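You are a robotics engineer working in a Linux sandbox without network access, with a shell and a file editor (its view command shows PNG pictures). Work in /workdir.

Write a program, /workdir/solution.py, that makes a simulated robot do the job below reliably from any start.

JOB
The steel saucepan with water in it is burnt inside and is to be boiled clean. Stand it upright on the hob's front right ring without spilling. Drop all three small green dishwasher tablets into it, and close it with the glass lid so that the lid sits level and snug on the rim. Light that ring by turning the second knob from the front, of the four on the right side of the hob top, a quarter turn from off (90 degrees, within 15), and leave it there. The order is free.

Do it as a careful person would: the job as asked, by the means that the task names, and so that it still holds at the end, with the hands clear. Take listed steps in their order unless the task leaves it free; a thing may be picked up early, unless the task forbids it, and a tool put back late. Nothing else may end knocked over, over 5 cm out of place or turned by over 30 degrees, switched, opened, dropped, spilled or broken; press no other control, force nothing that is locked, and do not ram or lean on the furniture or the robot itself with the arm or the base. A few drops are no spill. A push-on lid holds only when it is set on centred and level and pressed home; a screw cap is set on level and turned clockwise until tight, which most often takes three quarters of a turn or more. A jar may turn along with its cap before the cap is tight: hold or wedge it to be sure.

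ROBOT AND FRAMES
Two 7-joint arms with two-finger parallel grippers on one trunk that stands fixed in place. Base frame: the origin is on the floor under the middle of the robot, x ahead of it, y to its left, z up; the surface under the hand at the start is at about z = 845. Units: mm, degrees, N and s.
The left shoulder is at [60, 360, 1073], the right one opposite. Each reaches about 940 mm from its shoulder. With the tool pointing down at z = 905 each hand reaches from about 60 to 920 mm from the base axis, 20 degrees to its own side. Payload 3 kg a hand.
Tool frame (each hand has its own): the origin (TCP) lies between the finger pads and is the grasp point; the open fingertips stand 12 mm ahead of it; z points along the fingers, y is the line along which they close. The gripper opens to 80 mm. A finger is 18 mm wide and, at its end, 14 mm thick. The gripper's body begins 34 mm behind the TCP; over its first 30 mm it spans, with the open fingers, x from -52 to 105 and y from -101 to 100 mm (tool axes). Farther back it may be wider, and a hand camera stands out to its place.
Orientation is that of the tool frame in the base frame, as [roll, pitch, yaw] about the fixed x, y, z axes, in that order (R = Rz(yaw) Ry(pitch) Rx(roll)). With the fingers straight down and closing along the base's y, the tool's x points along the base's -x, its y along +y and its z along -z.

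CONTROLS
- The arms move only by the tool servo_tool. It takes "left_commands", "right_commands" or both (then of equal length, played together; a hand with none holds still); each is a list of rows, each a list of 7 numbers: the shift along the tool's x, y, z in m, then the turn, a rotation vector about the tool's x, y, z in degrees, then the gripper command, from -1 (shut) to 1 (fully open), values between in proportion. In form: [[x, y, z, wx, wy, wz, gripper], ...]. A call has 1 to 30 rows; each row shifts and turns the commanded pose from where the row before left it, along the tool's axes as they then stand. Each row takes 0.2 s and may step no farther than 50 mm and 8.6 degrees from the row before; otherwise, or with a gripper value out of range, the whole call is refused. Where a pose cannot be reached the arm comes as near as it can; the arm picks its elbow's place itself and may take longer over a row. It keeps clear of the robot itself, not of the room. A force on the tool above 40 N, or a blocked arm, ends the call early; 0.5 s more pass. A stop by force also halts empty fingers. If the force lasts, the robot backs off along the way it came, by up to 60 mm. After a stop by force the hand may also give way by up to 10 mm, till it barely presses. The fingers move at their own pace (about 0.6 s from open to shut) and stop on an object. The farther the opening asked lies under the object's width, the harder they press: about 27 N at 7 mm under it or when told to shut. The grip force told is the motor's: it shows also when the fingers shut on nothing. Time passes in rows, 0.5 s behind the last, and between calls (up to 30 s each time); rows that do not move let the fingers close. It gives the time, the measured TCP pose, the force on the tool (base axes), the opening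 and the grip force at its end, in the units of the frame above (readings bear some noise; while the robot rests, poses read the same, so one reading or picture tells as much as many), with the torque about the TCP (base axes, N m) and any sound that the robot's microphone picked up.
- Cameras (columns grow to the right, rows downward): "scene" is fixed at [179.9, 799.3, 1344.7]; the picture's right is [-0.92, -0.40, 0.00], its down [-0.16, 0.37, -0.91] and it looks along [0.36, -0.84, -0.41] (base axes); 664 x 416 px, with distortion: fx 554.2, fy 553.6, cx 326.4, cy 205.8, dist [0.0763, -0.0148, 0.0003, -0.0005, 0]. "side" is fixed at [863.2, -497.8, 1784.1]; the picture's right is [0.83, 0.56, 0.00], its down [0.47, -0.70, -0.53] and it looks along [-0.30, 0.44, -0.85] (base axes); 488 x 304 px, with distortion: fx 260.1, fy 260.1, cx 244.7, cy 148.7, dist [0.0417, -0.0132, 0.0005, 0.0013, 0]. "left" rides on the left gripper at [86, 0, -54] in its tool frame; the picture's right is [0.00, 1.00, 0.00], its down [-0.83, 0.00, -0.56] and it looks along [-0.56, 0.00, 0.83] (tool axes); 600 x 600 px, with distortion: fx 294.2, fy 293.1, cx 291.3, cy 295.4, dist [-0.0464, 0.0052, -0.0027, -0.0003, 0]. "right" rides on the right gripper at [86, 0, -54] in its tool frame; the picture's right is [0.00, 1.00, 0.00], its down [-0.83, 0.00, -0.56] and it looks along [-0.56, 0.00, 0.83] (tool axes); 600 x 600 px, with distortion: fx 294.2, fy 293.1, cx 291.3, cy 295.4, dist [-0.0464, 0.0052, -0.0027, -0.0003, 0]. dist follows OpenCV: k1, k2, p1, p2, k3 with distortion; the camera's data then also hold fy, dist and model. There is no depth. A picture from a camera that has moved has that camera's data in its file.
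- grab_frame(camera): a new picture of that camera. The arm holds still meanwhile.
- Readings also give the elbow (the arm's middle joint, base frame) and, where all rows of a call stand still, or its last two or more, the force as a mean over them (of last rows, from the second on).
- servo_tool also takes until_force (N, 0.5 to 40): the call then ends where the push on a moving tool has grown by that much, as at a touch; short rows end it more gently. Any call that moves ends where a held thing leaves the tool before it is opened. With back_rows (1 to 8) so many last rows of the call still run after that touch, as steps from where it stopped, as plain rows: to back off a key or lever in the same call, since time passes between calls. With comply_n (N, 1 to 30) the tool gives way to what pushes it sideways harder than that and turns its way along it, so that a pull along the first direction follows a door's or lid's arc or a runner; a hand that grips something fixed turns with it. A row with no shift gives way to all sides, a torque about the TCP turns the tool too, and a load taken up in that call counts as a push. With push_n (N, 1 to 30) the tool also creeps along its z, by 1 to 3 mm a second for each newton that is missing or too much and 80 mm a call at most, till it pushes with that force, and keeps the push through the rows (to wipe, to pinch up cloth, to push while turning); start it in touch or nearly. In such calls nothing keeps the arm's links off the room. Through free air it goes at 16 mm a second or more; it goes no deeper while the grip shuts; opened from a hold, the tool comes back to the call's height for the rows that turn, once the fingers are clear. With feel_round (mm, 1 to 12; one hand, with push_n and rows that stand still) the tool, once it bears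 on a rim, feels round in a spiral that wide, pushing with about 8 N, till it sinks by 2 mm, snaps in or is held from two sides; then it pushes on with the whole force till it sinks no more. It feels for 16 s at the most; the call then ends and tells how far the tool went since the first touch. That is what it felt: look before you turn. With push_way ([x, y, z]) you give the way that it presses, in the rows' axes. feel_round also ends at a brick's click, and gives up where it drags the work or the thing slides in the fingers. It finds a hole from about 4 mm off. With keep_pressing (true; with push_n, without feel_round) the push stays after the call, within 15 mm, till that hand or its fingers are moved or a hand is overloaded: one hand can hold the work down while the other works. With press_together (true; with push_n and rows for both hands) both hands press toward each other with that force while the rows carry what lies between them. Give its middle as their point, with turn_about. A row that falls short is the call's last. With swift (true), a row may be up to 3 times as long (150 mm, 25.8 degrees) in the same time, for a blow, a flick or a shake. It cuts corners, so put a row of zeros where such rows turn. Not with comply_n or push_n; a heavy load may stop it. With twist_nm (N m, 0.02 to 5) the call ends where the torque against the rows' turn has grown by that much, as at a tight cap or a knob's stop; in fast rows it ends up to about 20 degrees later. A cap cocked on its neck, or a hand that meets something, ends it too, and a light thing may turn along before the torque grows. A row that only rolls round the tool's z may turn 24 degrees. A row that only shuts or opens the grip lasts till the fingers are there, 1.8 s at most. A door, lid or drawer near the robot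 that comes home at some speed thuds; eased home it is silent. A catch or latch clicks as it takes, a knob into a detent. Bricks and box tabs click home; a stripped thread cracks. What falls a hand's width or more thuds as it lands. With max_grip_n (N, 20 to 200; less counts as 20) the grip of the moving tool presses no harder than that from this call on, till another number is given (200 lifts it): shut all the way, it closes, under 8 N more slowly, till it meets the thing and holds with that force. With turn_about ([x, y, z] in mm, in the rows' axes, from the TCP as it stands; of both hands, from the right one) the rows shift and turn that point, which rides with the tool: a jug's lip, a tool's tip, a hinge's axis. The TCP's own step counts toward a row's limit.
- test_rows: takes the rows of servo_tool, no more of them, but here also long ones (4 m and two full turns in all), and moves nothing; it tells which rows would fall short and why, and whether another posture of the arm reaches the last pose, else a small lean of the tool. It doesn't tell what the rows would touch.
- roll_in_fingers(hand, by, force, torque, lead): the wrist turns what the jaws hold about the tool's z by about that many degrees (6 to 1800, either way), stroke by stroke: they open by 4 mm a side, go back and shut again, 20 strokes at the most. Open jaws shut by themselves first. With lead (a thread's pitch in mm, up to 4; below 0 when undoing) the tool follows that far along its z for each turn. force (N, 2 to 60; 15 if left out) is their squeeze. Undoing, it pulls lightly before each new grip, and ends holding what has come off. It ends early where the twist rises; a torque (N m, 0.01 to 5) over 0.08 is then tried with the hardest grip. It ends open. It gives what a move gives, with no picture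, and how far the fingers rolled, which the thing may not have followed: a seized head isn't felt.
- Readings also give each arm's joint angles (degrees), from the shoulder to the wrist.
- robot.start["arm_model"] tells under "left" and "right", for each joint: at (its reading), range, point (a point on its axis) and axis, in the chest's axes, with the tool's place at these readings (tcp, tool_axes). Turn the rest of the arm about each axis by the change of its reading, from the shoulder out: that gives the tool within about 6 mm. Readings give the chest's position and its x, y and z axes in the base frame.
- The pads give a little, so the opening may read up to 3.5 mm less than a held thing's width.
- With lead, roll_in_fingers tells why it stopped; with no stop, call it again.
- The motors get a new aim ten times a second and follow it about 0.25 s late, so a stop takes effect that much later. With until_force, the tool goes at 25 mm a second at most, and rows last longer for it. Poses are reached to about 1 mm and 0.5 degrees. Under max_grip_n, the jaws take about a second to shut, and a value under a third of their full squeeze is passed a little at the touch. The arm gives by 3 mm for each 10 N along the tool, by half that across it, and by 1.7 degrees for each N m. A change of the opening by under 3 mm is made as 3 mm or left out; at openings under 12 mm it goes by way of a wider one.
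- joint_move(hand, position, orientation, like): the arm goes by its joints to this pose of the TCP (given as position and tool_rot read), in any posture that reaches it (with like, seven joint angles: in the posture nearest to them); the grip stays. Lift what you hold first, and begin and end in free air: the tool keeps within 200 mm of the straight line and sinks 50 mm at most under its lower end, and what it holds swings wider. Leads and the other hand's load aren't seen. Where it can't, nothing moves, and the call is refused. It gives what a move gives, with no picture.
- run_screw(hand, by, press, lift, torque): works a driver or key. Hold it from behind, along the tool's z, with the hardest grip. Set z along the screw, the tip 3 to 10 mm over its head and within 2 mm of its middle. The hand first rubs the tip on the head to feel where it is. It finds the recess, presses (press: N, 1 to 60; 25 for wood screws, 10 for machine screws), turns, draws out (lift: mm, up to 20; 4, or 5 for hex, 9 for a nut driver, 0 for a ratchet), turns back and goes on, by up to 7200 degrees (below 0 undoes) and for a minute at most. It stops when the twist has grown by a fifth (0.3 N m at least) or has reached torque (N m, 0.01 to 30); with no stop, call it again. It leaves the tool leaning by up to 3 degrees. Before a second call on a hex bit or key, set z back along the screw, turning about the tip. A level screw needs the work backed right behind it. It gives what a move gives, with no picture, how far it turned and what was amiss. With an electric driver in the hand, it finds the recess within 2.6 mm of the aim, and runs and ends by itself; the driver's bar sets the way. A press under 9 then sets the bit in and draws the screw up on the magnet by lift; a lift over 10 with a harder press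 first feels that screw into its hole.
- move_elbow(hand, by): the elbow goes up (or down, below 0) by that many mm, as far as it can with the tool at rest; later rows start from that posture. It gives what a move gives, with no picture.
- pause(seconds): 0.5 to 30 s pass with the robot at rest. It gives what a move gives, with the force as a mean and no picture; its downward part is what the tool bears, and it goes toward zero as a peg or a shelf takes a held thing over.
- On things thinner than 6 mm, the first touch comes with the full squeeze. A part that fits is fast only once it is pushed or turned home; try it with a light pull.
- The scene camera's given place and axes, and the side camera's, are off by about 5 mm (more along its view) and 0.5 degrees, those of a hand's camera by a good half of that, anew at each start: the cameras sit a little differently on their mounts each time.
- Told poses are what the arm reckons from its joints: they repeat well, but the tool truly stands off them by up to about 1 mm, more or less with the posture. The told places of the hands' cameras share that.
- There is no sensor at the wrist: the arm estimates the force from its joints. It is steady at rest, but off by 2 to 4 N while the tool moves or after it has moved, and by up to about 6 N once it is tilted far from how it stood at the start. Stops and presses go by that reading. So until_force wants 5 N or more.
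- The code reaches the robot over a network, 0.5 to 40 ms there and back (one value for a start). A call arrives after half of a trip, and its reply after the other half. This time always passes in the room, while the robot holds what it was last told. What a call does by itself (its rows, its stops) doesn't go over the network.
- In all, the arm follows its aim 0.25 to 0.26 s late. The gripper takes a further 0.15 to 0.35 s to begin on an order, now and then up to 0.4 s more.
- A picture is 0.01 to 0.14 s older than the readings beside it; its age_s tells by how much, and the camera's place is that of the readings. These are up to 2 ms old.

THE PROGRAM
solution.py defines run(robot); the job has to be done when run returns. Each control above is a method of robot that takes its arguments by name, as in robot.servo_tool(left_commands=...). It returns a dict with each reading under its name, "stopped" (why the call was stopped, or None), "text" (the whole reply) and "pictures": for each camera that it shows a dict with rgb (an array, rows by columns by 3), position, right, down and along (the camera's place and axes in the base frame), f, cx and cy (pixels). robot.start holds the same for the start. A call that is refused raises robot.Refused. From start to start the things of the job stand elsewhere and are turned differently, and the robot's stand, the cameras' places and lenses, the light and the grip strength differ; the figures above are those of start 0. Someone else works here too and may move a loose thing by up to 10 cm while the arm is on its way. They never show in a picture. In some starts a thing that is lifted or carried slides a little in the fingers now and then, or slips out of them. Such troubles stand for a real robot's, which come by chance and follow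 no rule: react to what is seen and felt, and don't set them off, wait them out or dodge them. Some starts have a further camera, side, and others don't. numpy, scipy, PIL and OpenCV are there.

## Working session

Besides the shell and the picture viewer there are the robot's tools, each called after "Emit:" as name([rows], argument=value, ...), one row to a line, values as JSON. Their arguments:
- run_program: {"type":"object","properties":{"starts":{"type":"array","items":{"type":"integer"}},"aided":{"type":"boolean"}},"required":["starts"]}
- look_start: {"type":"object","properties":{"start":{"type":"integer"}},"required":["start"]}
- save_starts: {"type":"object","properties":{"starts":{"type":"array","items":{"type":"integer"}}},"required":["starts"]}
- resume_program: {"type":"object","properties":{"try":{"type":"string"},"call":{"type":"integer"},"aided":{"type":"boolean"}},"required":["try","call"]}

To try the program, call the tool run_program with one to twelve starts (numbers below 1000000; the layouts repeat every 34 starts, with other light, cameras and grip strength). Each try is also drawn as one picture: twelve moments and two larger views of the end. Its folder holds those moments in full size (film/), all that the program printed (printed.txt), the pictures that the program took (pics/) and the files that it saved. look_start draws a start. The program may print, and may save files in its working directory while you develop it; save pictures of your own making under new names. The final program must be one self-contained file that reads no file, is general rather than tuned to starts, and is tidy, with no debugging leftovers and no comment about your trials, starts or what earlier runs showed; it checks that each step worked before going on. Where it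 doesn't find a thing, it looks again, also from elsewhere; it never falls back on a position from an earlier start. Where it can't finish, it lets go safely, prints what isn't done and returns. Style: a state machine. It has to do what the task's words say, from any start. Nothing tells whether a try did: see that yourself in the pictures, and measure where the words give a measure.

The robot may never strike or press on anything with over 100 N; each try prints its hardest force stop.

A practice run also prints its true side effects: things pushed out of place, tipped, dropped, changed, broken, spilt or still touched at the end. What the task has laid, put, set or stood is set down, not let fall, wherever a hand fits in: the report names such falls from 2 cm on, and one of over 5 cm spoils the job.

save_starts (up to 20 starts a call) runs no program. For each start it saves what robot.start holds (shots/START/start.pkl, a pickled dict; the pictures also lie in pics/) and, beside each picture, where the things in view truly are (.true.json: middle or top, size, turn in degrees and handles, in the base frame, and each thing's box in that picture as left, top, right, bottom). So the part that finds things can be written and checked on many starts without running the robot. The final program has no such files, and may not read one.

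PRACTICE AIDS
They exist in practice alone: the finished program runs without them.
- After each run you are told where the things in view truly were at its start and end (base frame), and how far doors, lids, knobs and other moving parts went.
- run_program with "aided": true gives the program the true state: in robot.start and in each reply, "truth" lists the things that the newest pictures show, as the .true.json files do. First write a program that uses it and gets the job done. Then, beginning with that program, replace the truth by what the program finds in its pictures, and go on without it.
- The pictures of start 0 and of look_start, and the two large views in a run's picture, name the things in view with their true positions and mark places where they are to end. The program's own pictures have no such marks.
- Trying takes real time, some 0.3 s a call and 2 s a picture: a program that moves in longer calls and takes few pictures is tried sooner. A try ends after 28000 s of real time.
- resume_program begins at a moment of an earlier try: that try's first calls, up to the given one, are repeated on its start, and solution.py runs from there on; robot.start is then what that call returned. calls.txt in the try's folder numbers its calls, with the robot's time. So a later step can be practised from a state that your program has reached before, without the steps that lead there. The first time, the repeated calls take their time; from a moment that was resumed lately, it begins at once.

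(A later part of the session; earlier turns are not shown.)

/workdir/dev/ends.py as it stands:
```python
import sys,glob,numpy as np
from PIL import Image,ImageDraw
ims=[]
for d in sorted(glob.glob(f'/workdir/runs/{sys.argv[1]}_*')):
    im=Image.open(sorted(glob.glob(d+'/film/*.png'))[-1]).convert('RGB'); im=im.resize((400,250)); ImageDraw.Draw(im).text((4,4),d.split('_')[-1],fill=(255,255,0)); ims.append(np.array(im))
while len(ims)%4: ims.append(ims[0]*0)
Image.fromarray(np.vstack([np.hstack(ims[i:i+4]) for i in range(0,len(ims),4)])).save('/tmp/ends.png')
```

Emit:
run_program(starts=[503767,425308,546197,93355,968235,413560,316093,676978,650297,545528,552067,591628])

```text
start 503767: the program ran to its end; ended at 338 s after 155 calls; force stops 0; side effects: none; picture: runs/032_start503767/film.png
truly, at the start (base frame, mm): saucepan middle [599.0, -243.0, 894.0], turned 179.0 degrees; front right ring top [643.0, 347.0, 893.0], turned -90.0 degrees; dishwasher tablet middle [485.0, 123.0, 852.0], turned 115.0 degrees; dishwasher tablet middle [575.0, -106.0, 852.0], turned -121.0 degrees; dishwasher tablet middle [481.0, -119.0, 852.0], turned -75.0 degrees; saucepan lid middle [700.0, 29.0, 894.0], turned -90.0 degrees; front right hob knob middle [724.0, 174.0, 864.0], turned to 0.0 degrees (shut 0.0, open 160.0); front left hob knob middle [643.0, 174.0, 864.0], turned to 0.0 degrees (shut 0.0, open 160.0); medium burner cap middle [643.0, 347.0, 878.0], turned -90.0 degrees; back left hob knob middle [804.0, 174.0, 864.0], turned to 0.0 degrees (shut 0.0, open 160.0); steel trivet middle [701.0, 29.0, 855.0], turned -90.0 degrees; pan support middle [762.0, 348.0, 871.0], turned -90.0 degrees; back right hob knob middle [884.0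, 174.0, 864.0], turned to 0.0 degrees (shut 0.0, open 160.0); small burner cap middle [884.0, 351.0, 878.0], turned -90.0 degrees; mug middle [690.0, -560.0, 892.0], turned -120.0 degrees; kettle lid middle [954.0, -184.0, 982.0], turned 110.0 degrees
truly, at the end (base frame, mm): saucepan middle [592.0, 273.0, 942.0], turned -124.0 degrees; front right ring top [643.0, 347.0, 893.0], turned -90.0 degrees; dishwasher tablet middle [624.0, 323.0, 905.0], turned 135.0 degrees; dishwasher tablet middle [641.0, 398.0, 905.0], turned 23.0 degrees; dishwasher tablet middle [699.0, 350.0, 905.0], turned -5.0 degrees; saucepan lid middle [639.0, 342.0, 1009.0], turned -90.0 degrees; front right hob knob middle [724.0, 174.0, 864.0], turned to 89.4 degrees (shut 0.0, open 160.0); large burner cap middle [641.0, 577.0, 878.0], turned -90.0 degrees; mug middle [690.0, -560.0, 892.0], turned -120.0 degrees; medium burner cap middle [643.0, 347.0, 878.0], turned -90.0 degrees; cereal bowl middle [700.0, -730.0, 879.0], turned -90.0 degrees; pan support middle [762.0, 575.0, 871.0], turned -90.0 degrees; oven temperature dial middle [469.0, 386.0, 756.0], turned to 0.0 degrees (shut 0.0, open 260.0)
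truly, parts that move: front right hob knob turns from 0 (shut) to 160 (open) degrees: 0 at the start, 0 to 89.4 on the way, 89.4 at the end; front left hob knob turns from 0 (shut) to 160 (open) degrees: 0 at the start, 0 to 0 on the way, 0 at the end; back left hob knob turns from 0 (shut) to 160 (open) degrees: 0 at the start, 0 to 0 on the way, 0 at the end; back right hob knob turns from 0 (shut) to 160 (open) degrees: 0 at the start, 0 to 0 on the way, 0 at the end; oven temperature dial turns from 0 (shut) to 260 (open) degrees: 0 at the start, 0 to 0 on the way, 0 at the end; oven mode dial turns from 0 (shut) to 200 (open) degrees: 0 at the start, 0 to 0 on the way, 0 at the end; top drawer slides from 0 (shut) to 475 (open) mm: 0 at the start, 0 to 0 on the way, 0 at the end; second drawer slides from 0 (shut) to 475 (open) mm: 0 at the start, 0 to 0 on the way, 0 at the end
carry_pan: the left hand does not hold the pan's wall: its fingers are 10 mm apart
The job is done.

start 425308: the program ran to its end; ended at 221 s after 106 calls; force stops 0; side effects: none; picture: runs/032_start425308/film.png
truly, at the start (base frame, mm): saucepan middle [454.0, -314.0, 894.0], turned -85.0 degrees; front right ring top [593.0, 347.0, 893.0], turned -90.0 degrees; dishwasher tablet middle [515.0, -29.0, 852.0], turned -40.0 degrees; dishwasher tablet middle [672.0, -131.0, 852.0], turned 171.0 degrees; dishwasher tablet middle [358.0, -98.0, 852.0], turned 41.0 degrees; saucepan lid middle [650.0, 29.0, 894.0], turned -90.0 degrees; front right hob knob middle [674.0, 174.0, 864.0], turned to 0.0 degrees (shut 0.0, open 160.0); front left hob knob middle [593.0, 174.0, 864.0], turned to 0.0 degrees (shut 0.0, open 160.0); kettle lid middle [904.0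, -184.0, 982.0], turned 110.0 degrees; medium burner cap middle [593.0, 347.0, 878.0], turned -90.0 degrees; steel trivet middle [651.0, 29.0, 855.0], turned -90.0 degrees; back left hob knob middle [754.0, 174.0, 864.0], turned to 0.0 degrees (shut 0.0, open 160.0); stove kettle middle [910.0, -200.0, 957.0], turned 110.0 degrees; pan support middle [712.0, 348.0, 871.0], turned -90.0 degrees; back right hob knob middle [834.0, 174.0, 864.0], turned to 0.0 degrees (shut 0.0, open 160.0); mug middle [640.0, -560.0, 892.0], turned -120.0 degrees
truly, at the end (base frame, mm): saucepan middle [541.0, 276.0, 942.0], turned -124.0 degrees; front right ring top [593.0, 347.0, 893.0], turned -90.0 degrees; dishwasher tablet middle [631.0, 336.0, 905.0], turned -95.0 degrees; dishwasher tablet middle [556.0, 323.0, 905.0], turned -179.0 degrees; dishwasher tablet middle [586.0, 386.0, 905.0], turned 18.0 degrees; saucepan lid middle [588.0, 344.0, 1009.0], turned -90.0 degrees; front right hob knob middle [674.0, 174.0, 864.0], turned to 89.4 degrees (shut 0.0, open 160.0); large burner cap middle [591.0, 577.0, 878.0], turned -90.0 degrees; mug middle [640.0, -560.0, 892.0], turned -120.0 degrees; medium burner cap middle [593.0, 347.0, 878.0], turned -90.0 degrees; cereal bowl middle [650.0, -730.0, 879.0], turned -90.0 degrees; pan support middle [712.0, 575.0, 871.0], turned -90.0 degrees; oven timer dial middle [419.0, 617.0, 756.0], turned to 0.0 degrees (shut 0.0, open 270.0); oven mode dial middle [419.0, 453.0, 756.0], turned to 0.0 degrees (shut 0.0, open 200.0); oven temperature dial middle [419.0, 386.0, 756.0], turned to 0.0 degrees (shut 0.0, open 260.0)
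truly, parts that move: front right hob knob turns from 0 (shut) to 160 (open) degrees: 0 at the start, 0 to 89.4 on the way, 89.4 at the end; front left hob knob turns from 0 (shut) to 160 (open) degrees: 0 at the start, 0 to 0 on the way, 0 at the end; back left hob knob turns from 0 (shut) to 160 (open) degrees: 0 at the start, 0 to 0 on the way, 0 at the end; back right hob knob turns from 0 (shut) to 160 (open) degrees: 0 at the start, 0 to 0 on the way, 0 at the end; oven mode dial turns from 0 (shut) to 200 (open) degrees: 0 at the start, 0 to 0 on the way, 0 at the end; oven temperature dial turns from 0 (shut) to 260 (open) degrees: 0 at the start, 0 to 0 on the way, 0 at the end; top drawer slides from 0 (shut) to 475 (open) mm: 0 at the start, 0 to 0 on the way, 0 at the end; second drawer slides from 0 (shut) to 475 (open) mm: 0 at the start, 0 to 0 on the way, 0 at the end
The job is done.

start 546197: the program ran to its end; ended at 220 s after 104 calls; force stops 0; side effects: none; picture: runs/032_start546197/film.png
truly, at the start (base frame, mm): saucepan middle [650.0, -333.0, 894.0], turned -90.0 degrees; front right ring top [643.0, 297.0, 893.0], turned -90.0 degrees; dishwasher tablet middle [477.0, 70.0, 852.0], turned 170.0 degrees; dishwasher tablet middle [431.0, -264.0, 852.0], turned -80.0 degrees; dishwasher tablet middle [471.0, -201.0, 852.0], turned -151.0 degrees; saucepan lid middle [700.0, -21.0, 894.0], turned -90.0 degrees; front right hob knob middle [724.0, 124.0, 864.0], turned to 0.0 degrees (shut 0.0, open 160.0); medium burner cap middle [643.0, 297.0, 878.0], turned -90.0 degrees; front left hob knob middle [643.0, 124.0, 864.0], turned to 0.0 degrees (shut 0.0, open 160.0); pan support middle [762.0, 298.0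, 871.0], turned -90.0 degrees
truly, at the end (base frame, mm): saucepan middle [592.0, 223.0, 942.0], turned -124.0 degrees; front right ring top [643.0, 297.0, 893.0], turned -90.0 degrees; dishwasher tablet middle [619.0, 260.0, 905.0], turned 58.0 degrees; dishwasher tablet middle [685.0, 285.0, 905.0], turned -78.0 degrees; dishwasher tablet middle [615.0, 343.0, 905.0], turned -148.0 degrees; saucepan lid middle [638.0, 292.0, 1009.0], turned -90.0 degrees; front right hob knob middle [724.0, 124.0, 864.0], turned to 88.7 degrees (shut 0.0, open 160.0); large burner cap middle [641.0, 527.0, 878.0], turned -90.0 degrees; mug middle [690.0, -610.0, 892.0], turned -120.0 degrees; oven timer dial middle [469.0, 567.0, 756.0], turned to 0.0 degrees (shut 0.0, open 270.0); medium burner cap middle [643.0, 297.0, 878.0], turned -90.0 degrees; pan support middle [762.0, 524.0, 871.0], turned -90.0 degrees; oven mode dial middle [469.0, 403.0, 756.0], turned to 0.0 degrees (shut 0.0, open 200.0)
truly, parts that move: front right hob knob turns from 0 (shut) to 160 (open) degrees: 0 at the start, 0 to 88.7 on the way, 88.7 at the end; front left hob knob turns from 0 (shut) to 160 (open) degrees: 0 at the start, 0 to 0 on the way, 0 at the end; back left hob knob turns from 0 (shut) to 160 (open) degrees: 0 at the start, 0 to 0 on the way, 0 at the end; oven temperature dial turns from 0 (shut) to 260 (open) degrees: 0 at the start, 0 to 0 on the way, 0 at the end; back right hob knob turns from 0 (shut) to 160 (open) degrees: 0 at the start, 0 to 0 on the way, 0 at the end; oven timer dial turns from 0 (shut) to 270 (open) degrees: 0 at the start, 0 to 0 on the way, 0 at the end; oven mode dial turns from 0 (shut) to 200 (open) degrees: 0 at the start, 0 to 0 on the way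, 0 at the end; top drawer slides from 0 (shut) to 475 (open) mm: 0 at the start, 0 to 0 on the way, 0 at the end
The job is done.

start 93355: the program ran to its end; ended at 226 s after 105 calls; force stops 0; side effects: none; picture: runs/032_start93355/film.png
truly, at the start (base frame, mm): saucepan middle [550.0, -383.0, 894.0], turned -90.0 degrees; front right ring top [543.0, 247.0, 893.0], turned -90.0 degrees; dishwasher tablet middle [416.0, 4.0, 852.0], turned 25.0 degrees; dishwasher tablet middle [382.0, -252.0, 852.0], turned 124.0 degrees; dishwasher tablet middle [416.0, -317.0, 852.0], turned -161.0 degrees; saucepan lid middle [600.0, -71.0, 894.0], turned -90.0 degrees; front right hob knob middle [624.0, 74.0, 864.0], turned to 0.0 degrees (shut 0.0, open 160.0); medium burner cap middle [543.0, 247.0, 878.0], turned -90.0 degrees; front left hob knob middle [543.0, 74.0, 864.0], turned to 0.0 degrees (shut 0.0, open 160.0); pan support middle [662.0, 248.0, 871.0], turned -90.0 degrees; back left hob knob middle [704.0, 74.0, 864.0], turned to 0.0 degrees (shut 0.0, open 160.0); small burner cap middle [784.0, 251.0, 878.0], turned -90.0 degrees; back right hob knob middle [784.0, 74.0, 864.0], turned to 0.0 degrees (shut 0.0, open 160.0); steel trivet middle [601.0, -71.0, 855.0], turned -90.0 degrees; ignition button middle [850.0, 74.0, 859.0], slid to -0.0 (shut 0.0, open 3.0); large burner cap middle [541.0, 477.0, 878.0], turned -90.0 degrees
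truly, at the end (base frame, mm): saucepan middle [496.0, 181.0, 942.0], turned -126.0 degrees; front right ring top [543.0, 247.0, 893.0], turned -90.0 degrees; dishwasher tablet middle [526.0, 224.0, 905.0], turned -37.0 degrees; dishwasher tablet middle [603.0, 235.0, 905.0], turned 13.0 degrees; dishwasher tablet middle [520.0, 298.0, 905.0], turned 137.0 degrees; saucepan lid middle [546.0, 247.0, 1009.0], turned -75.0 degrees; front right hob knob middle [624.0, 74.0, 864.0], turned to 89.5 degrees (shut 0.0, open 160.0); large burner cap middle [541.0, 477.0, 878.0], turned -90.0 degrees; mug middle [590.0, -660.0, 892.0], turned -120.0 degrees; pan support middle [662.0, 474.0, 871.0], turned -90.0 degrees; oven timer dial middle [369.0, 517.0, 756.0], turned to 0.0 degrees (shut 0.0, open 270.0); medium burner cap middle [543.0, 247.0, 878.0], turned -90.0 degrees; cereal bowl middle [600.0, -830.0, 879.0], turned -90.0 degrees
truly, parts that move: front right hob knob turns from 0 (shut) to 160 (open) degrees: 0 at the start, 0 to 89.5 on the way, 89.5 at the end; front left hob knob turns from 0 (shut) to 160 (open) degrees: 0 at the start, 0 to 0 on the way, 0 at the end; back left hob knob turns from 0 (shut) to 160 (open) degrees: 0 at the start, 0 to 0 on the way, 0 at the end; back right hob knob turns from 0 (shut) to 160 (open) degrees: 0 at the start, 0 to 0 on the way, 0 at the end; ignition button slides from 0 (shut) to 3 (open) mm: -0 at the start, -0 to -0 on the way, -0 at the end; oven timer dial turns from 0 (shut) to 270 (open) degrees: 0 at the start, 0 to 0 on the way, 0 at the end; top drawer slides from 0 (shut) to 475 (open) mm: 0 at the start, 0 to 0 on the way, 0 at the end; oven temperature dial turns from 0 (shut) to 260 (open) degrees: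 0 at the start, 0 to 0 on the way, 0 at the end
The job is done.

start 968235: the program ran to its end; ended at 237 s after 115 calls; force stops 0; side effects: none; picture: runs/032_start968235/film.png
truly, at the start (base frame, mm): saucepan middle [575.0, -249.0, 894.0], turned -180.0 degrees; front right ring top [643.0, 347.0, 893.0], turned -90.0 degrees; dishwasher tablet middle [485.0, 18.0, 852.0], turned -21.0 degrees; dishwasher tablet middle [531.0, -87.0, 852.0], turned -66.0 degrees; dishwasher tablet middle [472.0, -91.0, 852.0], turned -92.0 degrees; saucepan lid middle [700.0, 29.0, 894.0], turned -90.0 degrees; front right hob knob middle [724.0, 174.0, 864.0], turned to 0.0 degrees (shut 0.0, open 160.0); front left hob knob middle [643.0, 174.0, 864.0], turned to 0.0 degrees (shut 0.0, open 160.0); medium burner cap middle [643.0, 347.0, 878.0], turned -90.0 degrees; steel trivet middle [701.0, 29.0, 855.0], turned -90.0 degrees; hood visor middle [823.0, 419.0, 1523.0], slid to 0.0 (shut 0.0, open 140.0); back left hob knob middle [804.0, 174.0, 864.0], turned to 0.0 degrees (shut 0.0, open 160.0); pan support middle [762.0, 348.0, 871.0], turned -90.0 degrees
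truly, at the end (base frame, mm): saucepan middle [589.0, 273.0, 942.0], turned -124.0 degrees; front right ring top [643.0, 347.0, 893.0], turned -90.0 degrees; dishwasher tablet middle [622.0, 322.0, 905.0], turned -44.0 degrees; dishwasher tablet middle [628.0, 384.0, 905.0], turned 111.0 degrees; dishwasher tablet middle [677.0, 345.0, 905.0], turned -87.0 degrees; saucepan lid middle [636.0, 342.0, 1009.0], turned -85.0 degrees; front right hob knob middle [724.0, 174.0, 864.0], turned to 90.4 degrees (shut 0.0, open 160.0); large burner cap middle [641.0, 577.0, 878.0], turned -90.0 degrees; mug middle [690.0, -560.0, 892.0], turned -120.0 degrees; medium burner cap middle [643.0, 347.0, 878.0], turned -90.0 degrees; cereal bowl middle [700.0, -730.0, 879.0], turned -90.0 degrees; pan support middle [762.0, 574.0, 871.0], turned -90.0 degrees
truly, parts that move: front right hob knob turns from 0 (shut) to 160 (open) degrees: 0 at the start, 0 to 90.4 on the way, 90.4 at the end; front left hob knob turns from 0 (shut) to 160 (open) degrees: 0 at the start, 0 to 0 on the way, 0 at the end; hood visor slides from 0 (shut) to 140 (open) mm: 0 at the start, 0 to 0 on the way, 0 at the end; back left hob knob turns from 0 (shut) to 160 (open) degrees: 0 at the start, 0 to 0 on the way, 0 at the end; back right hob knob turns from 0 (shut) to 160 (open) degrees: 0 at the start, 0 to 0 on the way, 0 at the end; oven temperature dial turns from 0 (shut) to 260 (open) degrees: 0 at the start, 0 to 0 on the way, 0 at the end; ignition button slides from 0 (shut) to 3 (open) mm: -0 at the start, -0 to -0 on the way, -0 at the end
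The job is done.

start 413560: the program ran to its end; ended at 314 s after 144 calls; force stops 0; side effects: none; picture: runs/032_start413560/film.png
truly, at the start (base frame, mm): saucepan middle [630.0, -333.0, 894.0], turned -87.0 degrees; front right ring top [643.0, 297.0, 893.0], turned -90.0 degrees; dishwasher tablet middle [499.0, 53.0, 852.0], turned -120.0 degrees; dishwasher tablet middle [480.0, -242.0, 852.0], turned 156.0 degrees; dishwasher tablet middle [531.0, -6.0, 852.0], turned 68.0 degrees; saucepan lid middle [700.0, -21.0, 894.0], turned -90.0 degrees; front right hob knob middle [724.0, 124.0, 864.0], turned to 0.0 degrees (shut 0.0, open 160.0); medium burner cap middle [643.0, 297.0, 878.0], turned -90.0 degrees; pan support middle [762.0, 298.0, 871.0], turned -90.0 degrees; front left hob knob middle [643.0, 124.0, 864.0], turned to 0.0 degrees (shut 0.0, open 160.0); back left hob knob middle [804.0, 124.0, 864.0], turned to 0.0 degrees (shut 0.0, open 160.0); small burner cap middle [884.0, 301.0, 878.0], turned -90.0 degrees; large burner cap middle [641.0, 527.0, 878.0], turned -90.0 degrees; back right hob knob middle [884.0, 124.0, 864.0], turned to 0.0 degrees (shut 0.0, open 160.0); pan support middle [762.0, 525.0, 871.0], turned -90.0 degrees; steel trivet middle [701.0, -21.0, 855.0], turned -90.0 degrees
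truly, at the end (base frame, mm): saucepan middle [593.0, 228.0, 942.0], turned -124.0 degrees; front right ring top [643.0, 297.0, 893.0], turned -90.0 degrees; dishwasher tablet middle [622.0, 261.0, 905.0], turned -129.0 degrees; dishwasher tablet middle [628.0, 354.0, 905.0], turned 117.0 degrees; dishwasher tablet middle [682.0, 302.0, 905.0], turned 85.0 degrees; saucepan lid middle [640.0, 296.0, 1009.0], turned -86.0 degrees; front right hob knob middle [724.0, 124.0, 864.0], turned to 89.8 degrees (shut 0.0, open 160.0); large burner cap middle [641.0, 527.0, 878.0], turned -90.0 degrees; mug middle [690.0, -610.0, 892.0], turned -120.0 degrees; oven timer dial middle [469.0, 567.0, 756.0], turned to 0.0 degrees (shut 0.0, open 270.0); medium burner cap middle [643.0, 297.0, 878.0], turned -90.0 degrees; pan support middle [762.0, 525.0, 871.0], turned -90.0 degrees; oven mode dial middle [469.0, 403.0, 756.0], turned to 0.0 degrees (shut 0.0, open 200.0)
truly, parts that move: front right hob knob turns from 0 (shut) to 160 (open) degrees: 0 at the start, 0 to 89.8 on the way, 89.8 at the end; front left hob knob turns from 0 (shut) to 160 (open) degrees: 0 at the start, 0 to 0 on the way, 0 at the end; back left hob knob turns from 0 (shut) to 160 (open) degrees: 0 at the start, 0 to 0 on the way, 0 at the end; back right hob knob turns from 0 (shut) to 160 (open) degrees: 0 at the start, 0 to 0 on the way, 0 at the end; oven temperature dial turns from 0 (shut) to 260 (open) degrees: 0 at the start, 0 to 0 on the way, 0 at the end; oven timer dial turns from 0 (shut) to 270 (open) degrees: 0 at the start, 0 to 0 on the way, 0 at the end; oven mode dial turns from 0 (shut) to 200 (open) degrees: 0 at the start, 0 to 0 on the way, 0 at the end; top drawer slides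 from 0 (shut) to 475 (open) mm: 0 at the start, 0 to 0 on the way, 0 at the end
carry_pan: stopped in row 4 (left hand): the held thing left the tool; the commanded pose is now the measured one
The job is done.

start 316093: the program ran to its end; ended at 221 s after 104 calls; force stops 0; side effects: none; picture: runs/032_start316093/film.png
truly, at the start (base frame, mm): saucepan middle [600.0, -333.0, 894.0], turned -90.0 degrees; front right ring top [593.0, 297.0, 893.0], turned -90.0 degrees; dishwasher tablet middle [427.0, 232.0, 852.0], turned 175.0 degrees; dishwasher tablet middle [493.0, 14.0, 852.0], turned -54.0 degrees; dishwasher tablet middle [377.0, -145.0, 852.0], turned 38.0 degrees; saucepan lid middle [650.0, -21.0, 894.0], turned -90.0 degrees; front right hob knob middle [674.0, 124.0, 864.0], turned to 0.0 degrees (shut 0.0, open 160.0); medium burner cap middle [593.0, 297.0, 878.0], turned -90.0 degrees; hood visor middle [773.0, 369.0, 1523.0], slid to 0.0 (shut 0.0, open 140.0); front left hob knob middle [593.0, 124.0, 864.0], turned to 0.0 degrees (shut 0.0, open 160.0); pan support middle [712.0, 298.0, 871.0], turned -90.0 degrees; kettle lid middle [904.0, -235.0, 982.0], turned 110.0 degrees
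truly, at the end (base frame, mm): saucepan middle [539.0, 227.0, 942.0], turned -125.0 degrees; front right ring top [593.0, 297.0, 893.0], turned -90.0 degrees; dishwasher tablet middle [572.0, 268.0, 905.0], turned 60.0 degrees; dishwasher tablet middle [575.0, 325.0, 905.0], turned 22.0 degrees; saucepan lid middle [588.0, 294.0, 1009.0], turned -90.0 degrees; front right hob knob middle [674.0, 124.0, 864.0], turned to 89.2 degrees (shut 0.0, open 160.0); large burner cap middle [591.0, 527.0, 878.0], turned -90.0 degrees; mug middle [640.0, -610.0, 892.0], turned -120.0 degrees; pan support middle [712.0, 524.0, 871.0], turned -90.0 degrees; medium burner cap middle [593.0, 297.0, 878.0], turned -90.0 degrees; cereal bowl middle [650.0, -780.0, 879.0], turned -90.0 degrees; oven mode dial middle [419.0, 403.0, 756.0], turned to 0.0 degrees (shut 0.0, open 200.0)
truly, parts that move: front right hob knob turns from 0 (shut) to 160 (open) degrees: 0 at the start, 0 to 89.2 on the way, 89.2 at the end; hood visor slides from 0 (shut) to 140 (open) mm: 0 at the start, 0 to 0 on the way, 0 at the end; front left hob knob turns from 0 (shut) to 160 (open) degrees: 0 at the start, 0 to 0 on the way, 0 at the end; back left hob knob turns from 0 (shut) to 160 (open) degrees: 0 at the start, 0 to 0 on the way, 0 at the end; back right hob knob turns from 0 (shut) to 160 (open) degrees: 0 at the start, 0 to 0 on the way, 0 at the end; ignition button slides from 0 (shut) to 3 (open) mm: -0 at the start, -0 to -0 on the way, -0 at the end; oven mode dial turns from 0 (shut) to 200 (open) degrees: 0 at the start, 0 to 0 on the way, 0 at the end; top drawer slides from 0 (shut) to 475 (open) mm: 0 at the start, 0 to 0 on the way, 0 at the end
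The job is done.

start 676978: the program ran to its end; ended at 247 s after 114 calls; force stops 0; side effects: none; picture: runs/032_start676978/film.png
truly, at the start (base frame, mm): saucepan middle [650.0, -383.0, 894.0], turned -90.0 degrees; front right ring top [643.0, 247.0, 893.0], turned -90.0 degrees; dishwasher tablet middle [558.0, -77.0, 852.0], turned 78.0 degrees; dishwasher tablet middle [477.0, -192.0, 852.0], turned 24.0 degrees; dishwasher tablet middle [473.0, -301.0, 852.0], turned -159.0 degrees; saucepan lid middle [700.0, -71.0, 894.0], turned -90.0 degrees; front right hob knob middle [724.0, 74.0, 864.0], turned to 0.0 degrees (shut 0.0, open 160.0); medium burner cap middle [643.0, 247.0, 878.0], turned -90.0 degrees; pan support middle [762.0, 248.0, 871.0], turned -90.0 degrees; front left hob knob middle [643.0, 74.0, 864.0], turned to 0.0 degrees (shut 0.0, open 160.0); back left hob knob middle [804.0, 74.0, 864.0], turned to 0.0 degrees (shut 0.0, open 160.0); small burner cap middle [884.0, 251.0, 878.0], turned -90.0 degrees; large burner cap middle [641.0, 477.0, 878.0], turned -90.0 degrees
truly, at the end (base frame, mm): saucepan middle [591.0, 180.0, 942.0], turned -125.0 degrees; front right ring top [643.0, 247.0, 893.0], turned -90.0 degrees; dishwasher tablet middle [639.0, 203.0, 905.0], turned -68.0 degrees; dishwasher tablet middle [677.0, 247.0, 905.0], turned -80.0 degrees; dishwasher tablet middle [619.0, 287.0, 905.0], turned 113.0 degrees; saucepan lid middle [639.0, 248.0, 1009.0], turned -90.0 degrees; front right hob knob middle [724.0, 74.0, 864.0], turned to 88.2 degrees (shut 0.0, open 160.0); large burner cap middle [641.0, 477.0, 878.0], turned -90.0 degrees; mug middle [690.0, -660.0, 892.0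], turned -120.0 degrees; oven timer dial middle [469.0, 517.0, 756.0], turned to 0.0 degrees (shut 0.0, open 270.0); pan support middle [762.0, 475.0, 871.0], turned -90.0 degrees
truly, parts that move: front right hob knob turns from 0 (shut) to 160 (open) degrees: 0 at the start, 0 to 88.2 on the way, 88.2 at the end; front left hob knob turns from 0 (shut) to 160 (open) degrees: 0 at the start, 0 to 0 on the way, 0 at the end; back left hob knob turns from 0 (shut) to 160 (open) degrees: 0 at the start, 0 to 0 on the way, 0 at the end; oven temperature dial turns from 0 (shut) to 260 (open) degrees: 0 at the start, 0 to 0 on the way, 0 at the end; oven mode dial turns from 0 (shut) to 200 (open) degrees: 0 at the start, 0 to 0 on the way, 0 at the end; back right hob knob turns from 0 (shut) to 160 (open) degrees: 0 at the start, 0 to 0 on the way, 0 at the end; oven timer dial turns from 0 (shut) to 270 (open) degrees: 0 at the start, 0 to 0 on the way, 0 at the end; ignition button slides from 0 (shut) to 3 (open) mm: -0 at the start, -0 to -0 on the way, -0 at the end
The job is done.

start 650297: the program ran to its end; ended at 249 s after 115 calls; force stops 0; side effects: none; picture: runs/032_start650297/film.png
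truly, at the start (base frame, mm): saucepan middle [558.0, -405.0, 894.0], turned -178.0 degrees; front right ring top [643.0, 247.0, 893.0], turned -90.0 degrees; dishwasher tablet middle [429.0, -209.0, 852.0], turned -60.0 degrees; dishwasher tablet middle [479.0, 23.0, 852.0], turned -124.0 degrees; dishwasher tablet middle [589.0, -216.0, 852.0], turned 23.0 degrees; saucepan lid middle [700.0, -71.0, 894.0], turned -90.0 degrees; front right hob knob middle [724.0, 74.0, 864.0], turned to 0.0 degrees (shut 0.0, open 160.0); front left hob knob middle [643.0, 74.0, 864.0], turned to 0.0 degrees (shut 0.0, open 160.0)
truly, at the end (base frame, mm): saucepan middle [591.0, 178.0, 942.0], turned -125.0 degrees; front right ring top [643.0, 247.0, 893.0], turned -90.0 degrees; dishwasher tablet middle [683.0, 251.0, 905.0], turned -84.0 degrees; dishwasher tablet middle [617.0, 215.0, 905.0], turned -124.0 degrees; dishwasher tablet middle [640.0, 302.0, 905.0], turned -165.0 degrees; saucepan lid middle [639.0, 245.0, 1009.0], turned -90.0 degrees; front right hob knob middle [724.0, 74.0, 864.0], turned to 88.6 degrees (shut 0.0, open 160.0); large burner cap middle [641.0, 477.0, 878.0], turned -90.0 degrees; mug middle [690.0, -660.0, 892.0], turned -120.0 degrees; pan support middle [762.0, 474.0, 871.0], turned -90.0 degrees
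truly, parts that move: front right hob knob turns from 0 (shut) to 160 (open) degrees: 0 at the start, 0 to 88.6 on the way, 88.6 at the end; front left hob knob turns from 0 (shut) to 160 (open) degrees: 0 at the start, 0 to 0 on the way, 0 at the end; oven temperature dial turns from 0 (shut) to 260 (open) degrees: 0 at the start, 0 to 0 on the way, 0 at the end; oven mode dial turns from 0 (shut) to 200 (open) degrees: 0 at the start, 0 to 0 on the way, 0 at the end; back left hob knob turns from 0 (shut) to 160 (open) degrees: 0 at the start, 0 to 0 on the way, 0 at the end; back right hob knob turns from 0 (shut) to 160 (open) degrees: 0 at the start, 0 to 0 on the way, 0 at the end; top drawer slides from 0 (shut) to 475 (open) mm: 0 at the start, 0 to 0 on the way, 0 at the end; second drawer slides from 0 (shut) to 475 (open) mm: 0 at the start, 0 to 0 on the way, 0 at the end
The job is done.

start 545528: the program ran to its end; ended at 237 s after 114 calls; force stops 0; side effects: none; picture: runs/032_start545528/film.png
truly, at the start (base frame, mm): saucepan middle [504.0, -360.0, 894.0], turned -155.0 degrees; front right ring top [593.0, 297.0, 893.0], turned -90.0 degrees; dishwasher tablet middle [434.0, 222.0, 852.0], turned 97.0 degrees; dishwasher tablet middle [367.0, -144.0, 852.0], turned 9.0 degrees; dishwasher tablet middle [454.0, -45.0, 852.0], turned -137.0 degrees; saucepan lid middle [650.0, -21.0, 894.0], turned -90.0 degrees; front right hob knob middle [674.0, 124.0, 864.0], turned to 0.0 degrees (shut 0.0, open 160.0); medium burner cap middle [593.0, 297.0, 878.0], turned -90.0 degrees; front left hob knob middle [593.0, 124.0, 864.0], turned to 0.0 degrees (shut 0.0, open 160.0); pan support middle [712.0, 298.0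, 871.0], turned -90.0 degrees; steel trivet middle [651.0, -21.0, 855.0], turned -90.0 degrees; back left hob knob middle [754.0, 124.0, 864.0], turned to 0.0 degrees (shut 0.0, open 160.0); oven temperature dial middle [419.0, 336.0, 756.0], turned to 0.0 degrees (shut 0.0, open 260.0)
truly, at the end (base frame, mm): saucepan middle [539.0, 223.0, 942.0], turned -125.0 degrees; front right ring top [593.0, 297.0, 893.0], turned -90.0 degrees; dishwasher tablet middle [571.0, 264.0, 905.0], turned -37.0 degrees; dishwasher tablet middle [568.0, 322.0, 905.0], turned 11.0 degrees; dishwasher tablet middle [621.0, 270.0, 905.0], turned -103.0 degrees; saucepan lid middle [587.0, 291.0, 1009.0], turned -90.0 degrees; front right hob knob middle [674.0, 124.0, 864.0], turned to 90.0 degrees (shut 0.0, open 160.0); large burner cap middle [591.0, 527.0, 878.0], turned -90.0 degrees; mug middle [640.0, -610.0, 892.0], turned -120.0 degrees; pan support middle [712.0, 524.0, 871.0], turned -90.0 degrees; medium burner cap middle [593.0, 297.0, 878.0], turned -90.0 degrees; cereal bowl middle [650.0, -780.0, 879.0], turned -90.0 degrees
truly, parts that move: front right hob knob turns from 0 (shut) to 160 (open) degrees: 0 at the start, 0 to 90 on the way, 90 at the end; front left hob knob turns from 0 (shut) to 160 (open) degrees: 0 at the start, 0 to 0 on the way, 0 at the end; back left hob knob turns from 0 (shut) to 160 (open) degrees: 0 at the start, 0 to 0 on the way, 0 at the end; oven temperature dial turns from 0 (shut) to 260 (open) degrees: 0 at the start, 0 to 0 on the way, 0 at the end; back right hob knob turns from 0 (shut) to 160 (open) degrees: 0 at the start, 0 to 0 on the way, 0 at the end; ignition button slides from 0 (shut) to 3 (open) mm: -0 at the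 start, -0 to -0 on the way, -0 at the end; top drawer slides from 0 (shut) to 475 (open) mm: 0 at the start, 0 to 0 on the way, 0 at the end; oven door turns from 0 (shut) to 88 (open) degrees: -0 at the start, -0 to -0 on the way, -0 at the end
The job is done.

start 552067: the program ran to its end; ended at 247 s after 117 calls; force stops 0; side effects: none; picture: runs/032_start552067/film.png
truly, at the start (base frame, mm): saucepan middle [531.0, -388.0, 894.0], turned -13.0 degrees; front right ring top [593.0, 297.0, 893.0], turned -90.0 degrees; dishwasher tablet middle [470.0, 52.0, 852.0], turned -157.0 degrees; dishwasher tablet middle [436.0, -88.0, 852.0], turned 15.0 degrees; dishwasher tablet middle [335.0, -171.0, 852.0], turned -6.0 degrees; saucepan lid middle [650.0, -21.0, 894.0], turned -90.0 degrees; front right hob knob middle [674.0, 124.0, 864.0], turned to 0.0 degrees (shut 0.0, open 160.0); medium burner cap middle [593.0, 297.0, 878.0], turned -90.0 degrees; front left hob knob middle [593.0, 124.0, 864.0], turned to 0.0 degrees (shut 0.0, open 160.0); pan support middle [712.0, 298.0, 871.0], turned -90.0 degrees; back left hob knob middle [754.0, 124.0, 864.0], turned to 0.0 degrees (shut 0.0, open 160.0); steel trivet middle [651.0, -21.0, 855.0], turned -90.0 degrees; small burner cap middle [834.0, 301.0, 878.0], turned -90.0 degrees; back right hob knob middle [834.0, 124.0, 864.0], turned to 0.0 degrees (shut 0.0, open 160.0); mug middle [640.0, -610.0, 892.0], turned -120.0 degrees; kettle lid middle [904.0, -234.0, 982.0], turned 110.0 degrees
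truly, at the end (base frame, mm): saucepan middle [543.0, 225.0, 942.0], turned -125.0 degrees; front right ring top [593.0, 297.0, 893.0], turned -90.0 degrees; dishwasher tablet middle [581.0, 270.0, 905.0], turned 153.0 degrees; dishwasher tablet middle [632.0, 298.0, 905.0], turned -91.0 degrees; dishwasher tablet middle [576.0, 332.0, 905.0], turned -154.0 degrees; saucepan lid middle [590.0, 293.0, 1009.0], turned -90.0 degrees; front right hob knob middle [674.0, 124.0, 864.0], turned to 89.6 degrees (shut 0.0, open 160.0); large burner cap middle [591.0, 527.0, 878.0], turned -90.0 degrees; mug middle [640.0, -610.0, 892.0], turned -120.0 degrees; pan support middle [712.0, 525.0, 871.0], turned -90.0 degrees; medium burner cap middle [593.0, 297.0, 878.0], turned -90.0 degrees; oven timer dial middle [419.0, 567.0, 756.0], turned to 0.0 degrees (shut 0.0, open 270.0); cereal bowl middle [650.0, -780.0, 879.0], turned -90.0 degrees; oven mode dial middle [419.0, 403.0, 756.0], turned to 0.0 degrees (shut 0.0, open 200.0)
truly, parts that move: front right hob knob turns from 0 (shut) to 160 (open) degrees: 0 at the start, 0 to 89.6 on the way, 89.6 at the end; front left hob knob turns from 0 (shut) to 160 (open) degrees: 0 at the start, 0 to 0 on the way, 0 at the end; back left hob knob turns from 0 (shut) to 160 (open) degrees: 0 at the start, 0 to 0 on the way, 0 at the end; back right hob knob turns from 0 (shut) to 160 (open) degrees: 0 at the start, 0 to 0 on the way, 0 at the end; ignition button slides from 0 (shut) to 3 (open) mm: -0 at the start, -0 to -0 on the way, -0 at the end; oven timer dial turns from 0 (shut) to 270 (open) degrees: 0 at the start, 0 to 0 on the way, 0 at the end; oven mode dial turns from 0 (shut) to 200 (open) degrees: 0 at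 the start, 0 to 0 on the way, 0 at the end; top drawer slides from 0 (shut) to 475 (open) mm: 0 at the start, 0 to 0 on the way, 0 at the end
The job is done.

start 591628: the program ran to its end; ended at 253 s after 118 calls; force stops 0; side effects: none; picture: runs/032_start591628/film.png
truly, at the start (base frame, mm): saucepan middle [446.0, -263.0, 894.0], turned 175.0 degrees; front right ring top [593.0, 297.0, 893.0], turned -90.0 degrees; dishwasher tablet middle [434.0, -62.0, 852.0], turned 139.0 degrees; dishwasher tablet middle [516.0, 3.0, 852.0], turned 125.0 degrees; dishwasher tablet middle [447.0, 10.0, 852.0], turned 11.0 degrees; saucepan lid middle [650.0, -21.0, 894.0], turned -90.0 degrees; front right hob knob middle [674.0, 124.0, 864.0], turned to 0.0 degrees (shut 0.0, open 160.0); medium burner cap middle [593.0, 297.0, 878.0], turned -90.0 degrees; pan support middle [712.0, 298.0, 871.0], turned -90.0 degrees; front left hob knob middle [593.0, 124.0, 864.0], turned to 0.0 degrees (shut 0.0, open 160.0); kettle lid middle [904.0, -234.0, 982.0], turned 110.0 degrees; back left hob knob middle [754.0, 124.0, 864.0], turned to 0.0 degrees (shut 0.0, open 160.0); small burner cap middle [834.0, 301.0, 878.0], turned -90.0 degrees; back right hob knob middle [834.0, 124.0, 864.0], turned to 0.0 degrees (shut 0.0, open 160.0); stove kettle middle [910.0, -250.0, 957.0], turned 110.0 degrees; steel trivet middle [651.0, -21.0, 855.0], turned -90.0 degrees
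truly, at the end (base frame, mm): saucepan middle [544.0, 229.0, 942.0], turned -125.0 degrees; front right ring top [593.0, 297.0, 893.0], turned -90.0 degrees; dishwasher tablet middle [581.0, 339.0, 905.0], turned -141.0 degrees; dishwasher tablet middle [639.0, 295.0, 905.0], turned -95.0 degrees; dishwasher tablet middle [570.0, 262.0, 905.0], turned 106.0 degrees; saucepan lid middle [592.0, 297.0, 1009.0], turned -90.0 degrees; front right hob knob middle [674.0, 124.0, 864.0], turned to 89.4 degrees (shut 0.0, open 160.0); mug middle [640.0, -610.0, 892.0], turned -120.0 degrees; pan support middle [712.0, 525.0, 871.0], turned -90.0 degrees; medium burner cap middle [593.0, 297.0, 878.0], turned -90.0 degrees; cereal bowl middle [650.0, -780.0, 879.0], turned -90.0 degrees
truly, parts that move: front right hob knob turns from 0 (shut) to 160 (open) degrees: 0 at the start, 0 to 89.4 on the way, 89.4 at the end; front left hob knob turns from 0 (shut) to 160 (open) degrees: 0 at the start, 0 to 0 on the way, 0 at the end; back left hob knob turns from 0 (shut) to 160 (open) degrees: 0 at the start, 0 to 0 on the way, 0 at the end; back right hob knob turns from 0 (shut) to 160 (open) degrees: 0 at the start, 0 to 0 on the way, 0 at the end; ignition button slides from 0 (shut) to 3 (open) mm: -0 at the start, -0 to -0 on the way, -0 at the end
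The job is done.
```

```bash
cd /workdir; ls runs/032_start316093 runs/032_start316093/pics; cd dev; python3 ends.py 032; python3 - <<'E'
import glob
from PIL import Image
fs=sorted(glob.glob('/workdir/runs/032_start316093/pics/*left.png'))[-5:]
print(fs)
ims=[Image.open(f).convert('RGB') for f in fs]
W=Image.new('RGB',(1800,1200))
for i,m in enumerate(ims): W.paste(m,((i%3)*600,(i//3)*600))
W.save('/tmp/t316.png')
E
```

```text
runs/032_start316093:
calls.txt
film
film.png
pics
printed.txt
solution.py

runs/032_start316093/pics:
000_left.json
000_left.png
000_right.json
000_right.png
000_scene.json
000_scene.png
000_side.json
000_side.png
003_left.json
003_left.png
006_left.json
006_left.png
009_left.json
009_left.png
013_right.json
013_right.png
015_right.json
015_right.png
017_right.json
017_right.png
020_right.json
020_right.png
023_right.json
023_right.png
030_right.json
030_right.png
038_right.json
038_right.png
046_right.json
046_right.png
053_right.json
053_right.png
061_right.json
061_right.png
068_right.json
068_right.png
072_left.json
072_left.png
083_left.json
083_left.png
085_left.json
085_left.png
089_right.json
089_right.png
108_left.json
108_left.png
110_left.json
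110_left.png
113_left.json
113_left.png
120_left.json
120_left.png
124_left.json
124_left.png
['/workdir/runs/032_start316093/pics/108_left.png', '/workdir/runs/032_start316093/pics/110_left.png', '/workdir/runs/032_start316093/pics/113_left.png', '/workdir/runs/032_start316093/pics/120_left.png', '/workdir/runs/032_start316093/pics/124_left.png']
```

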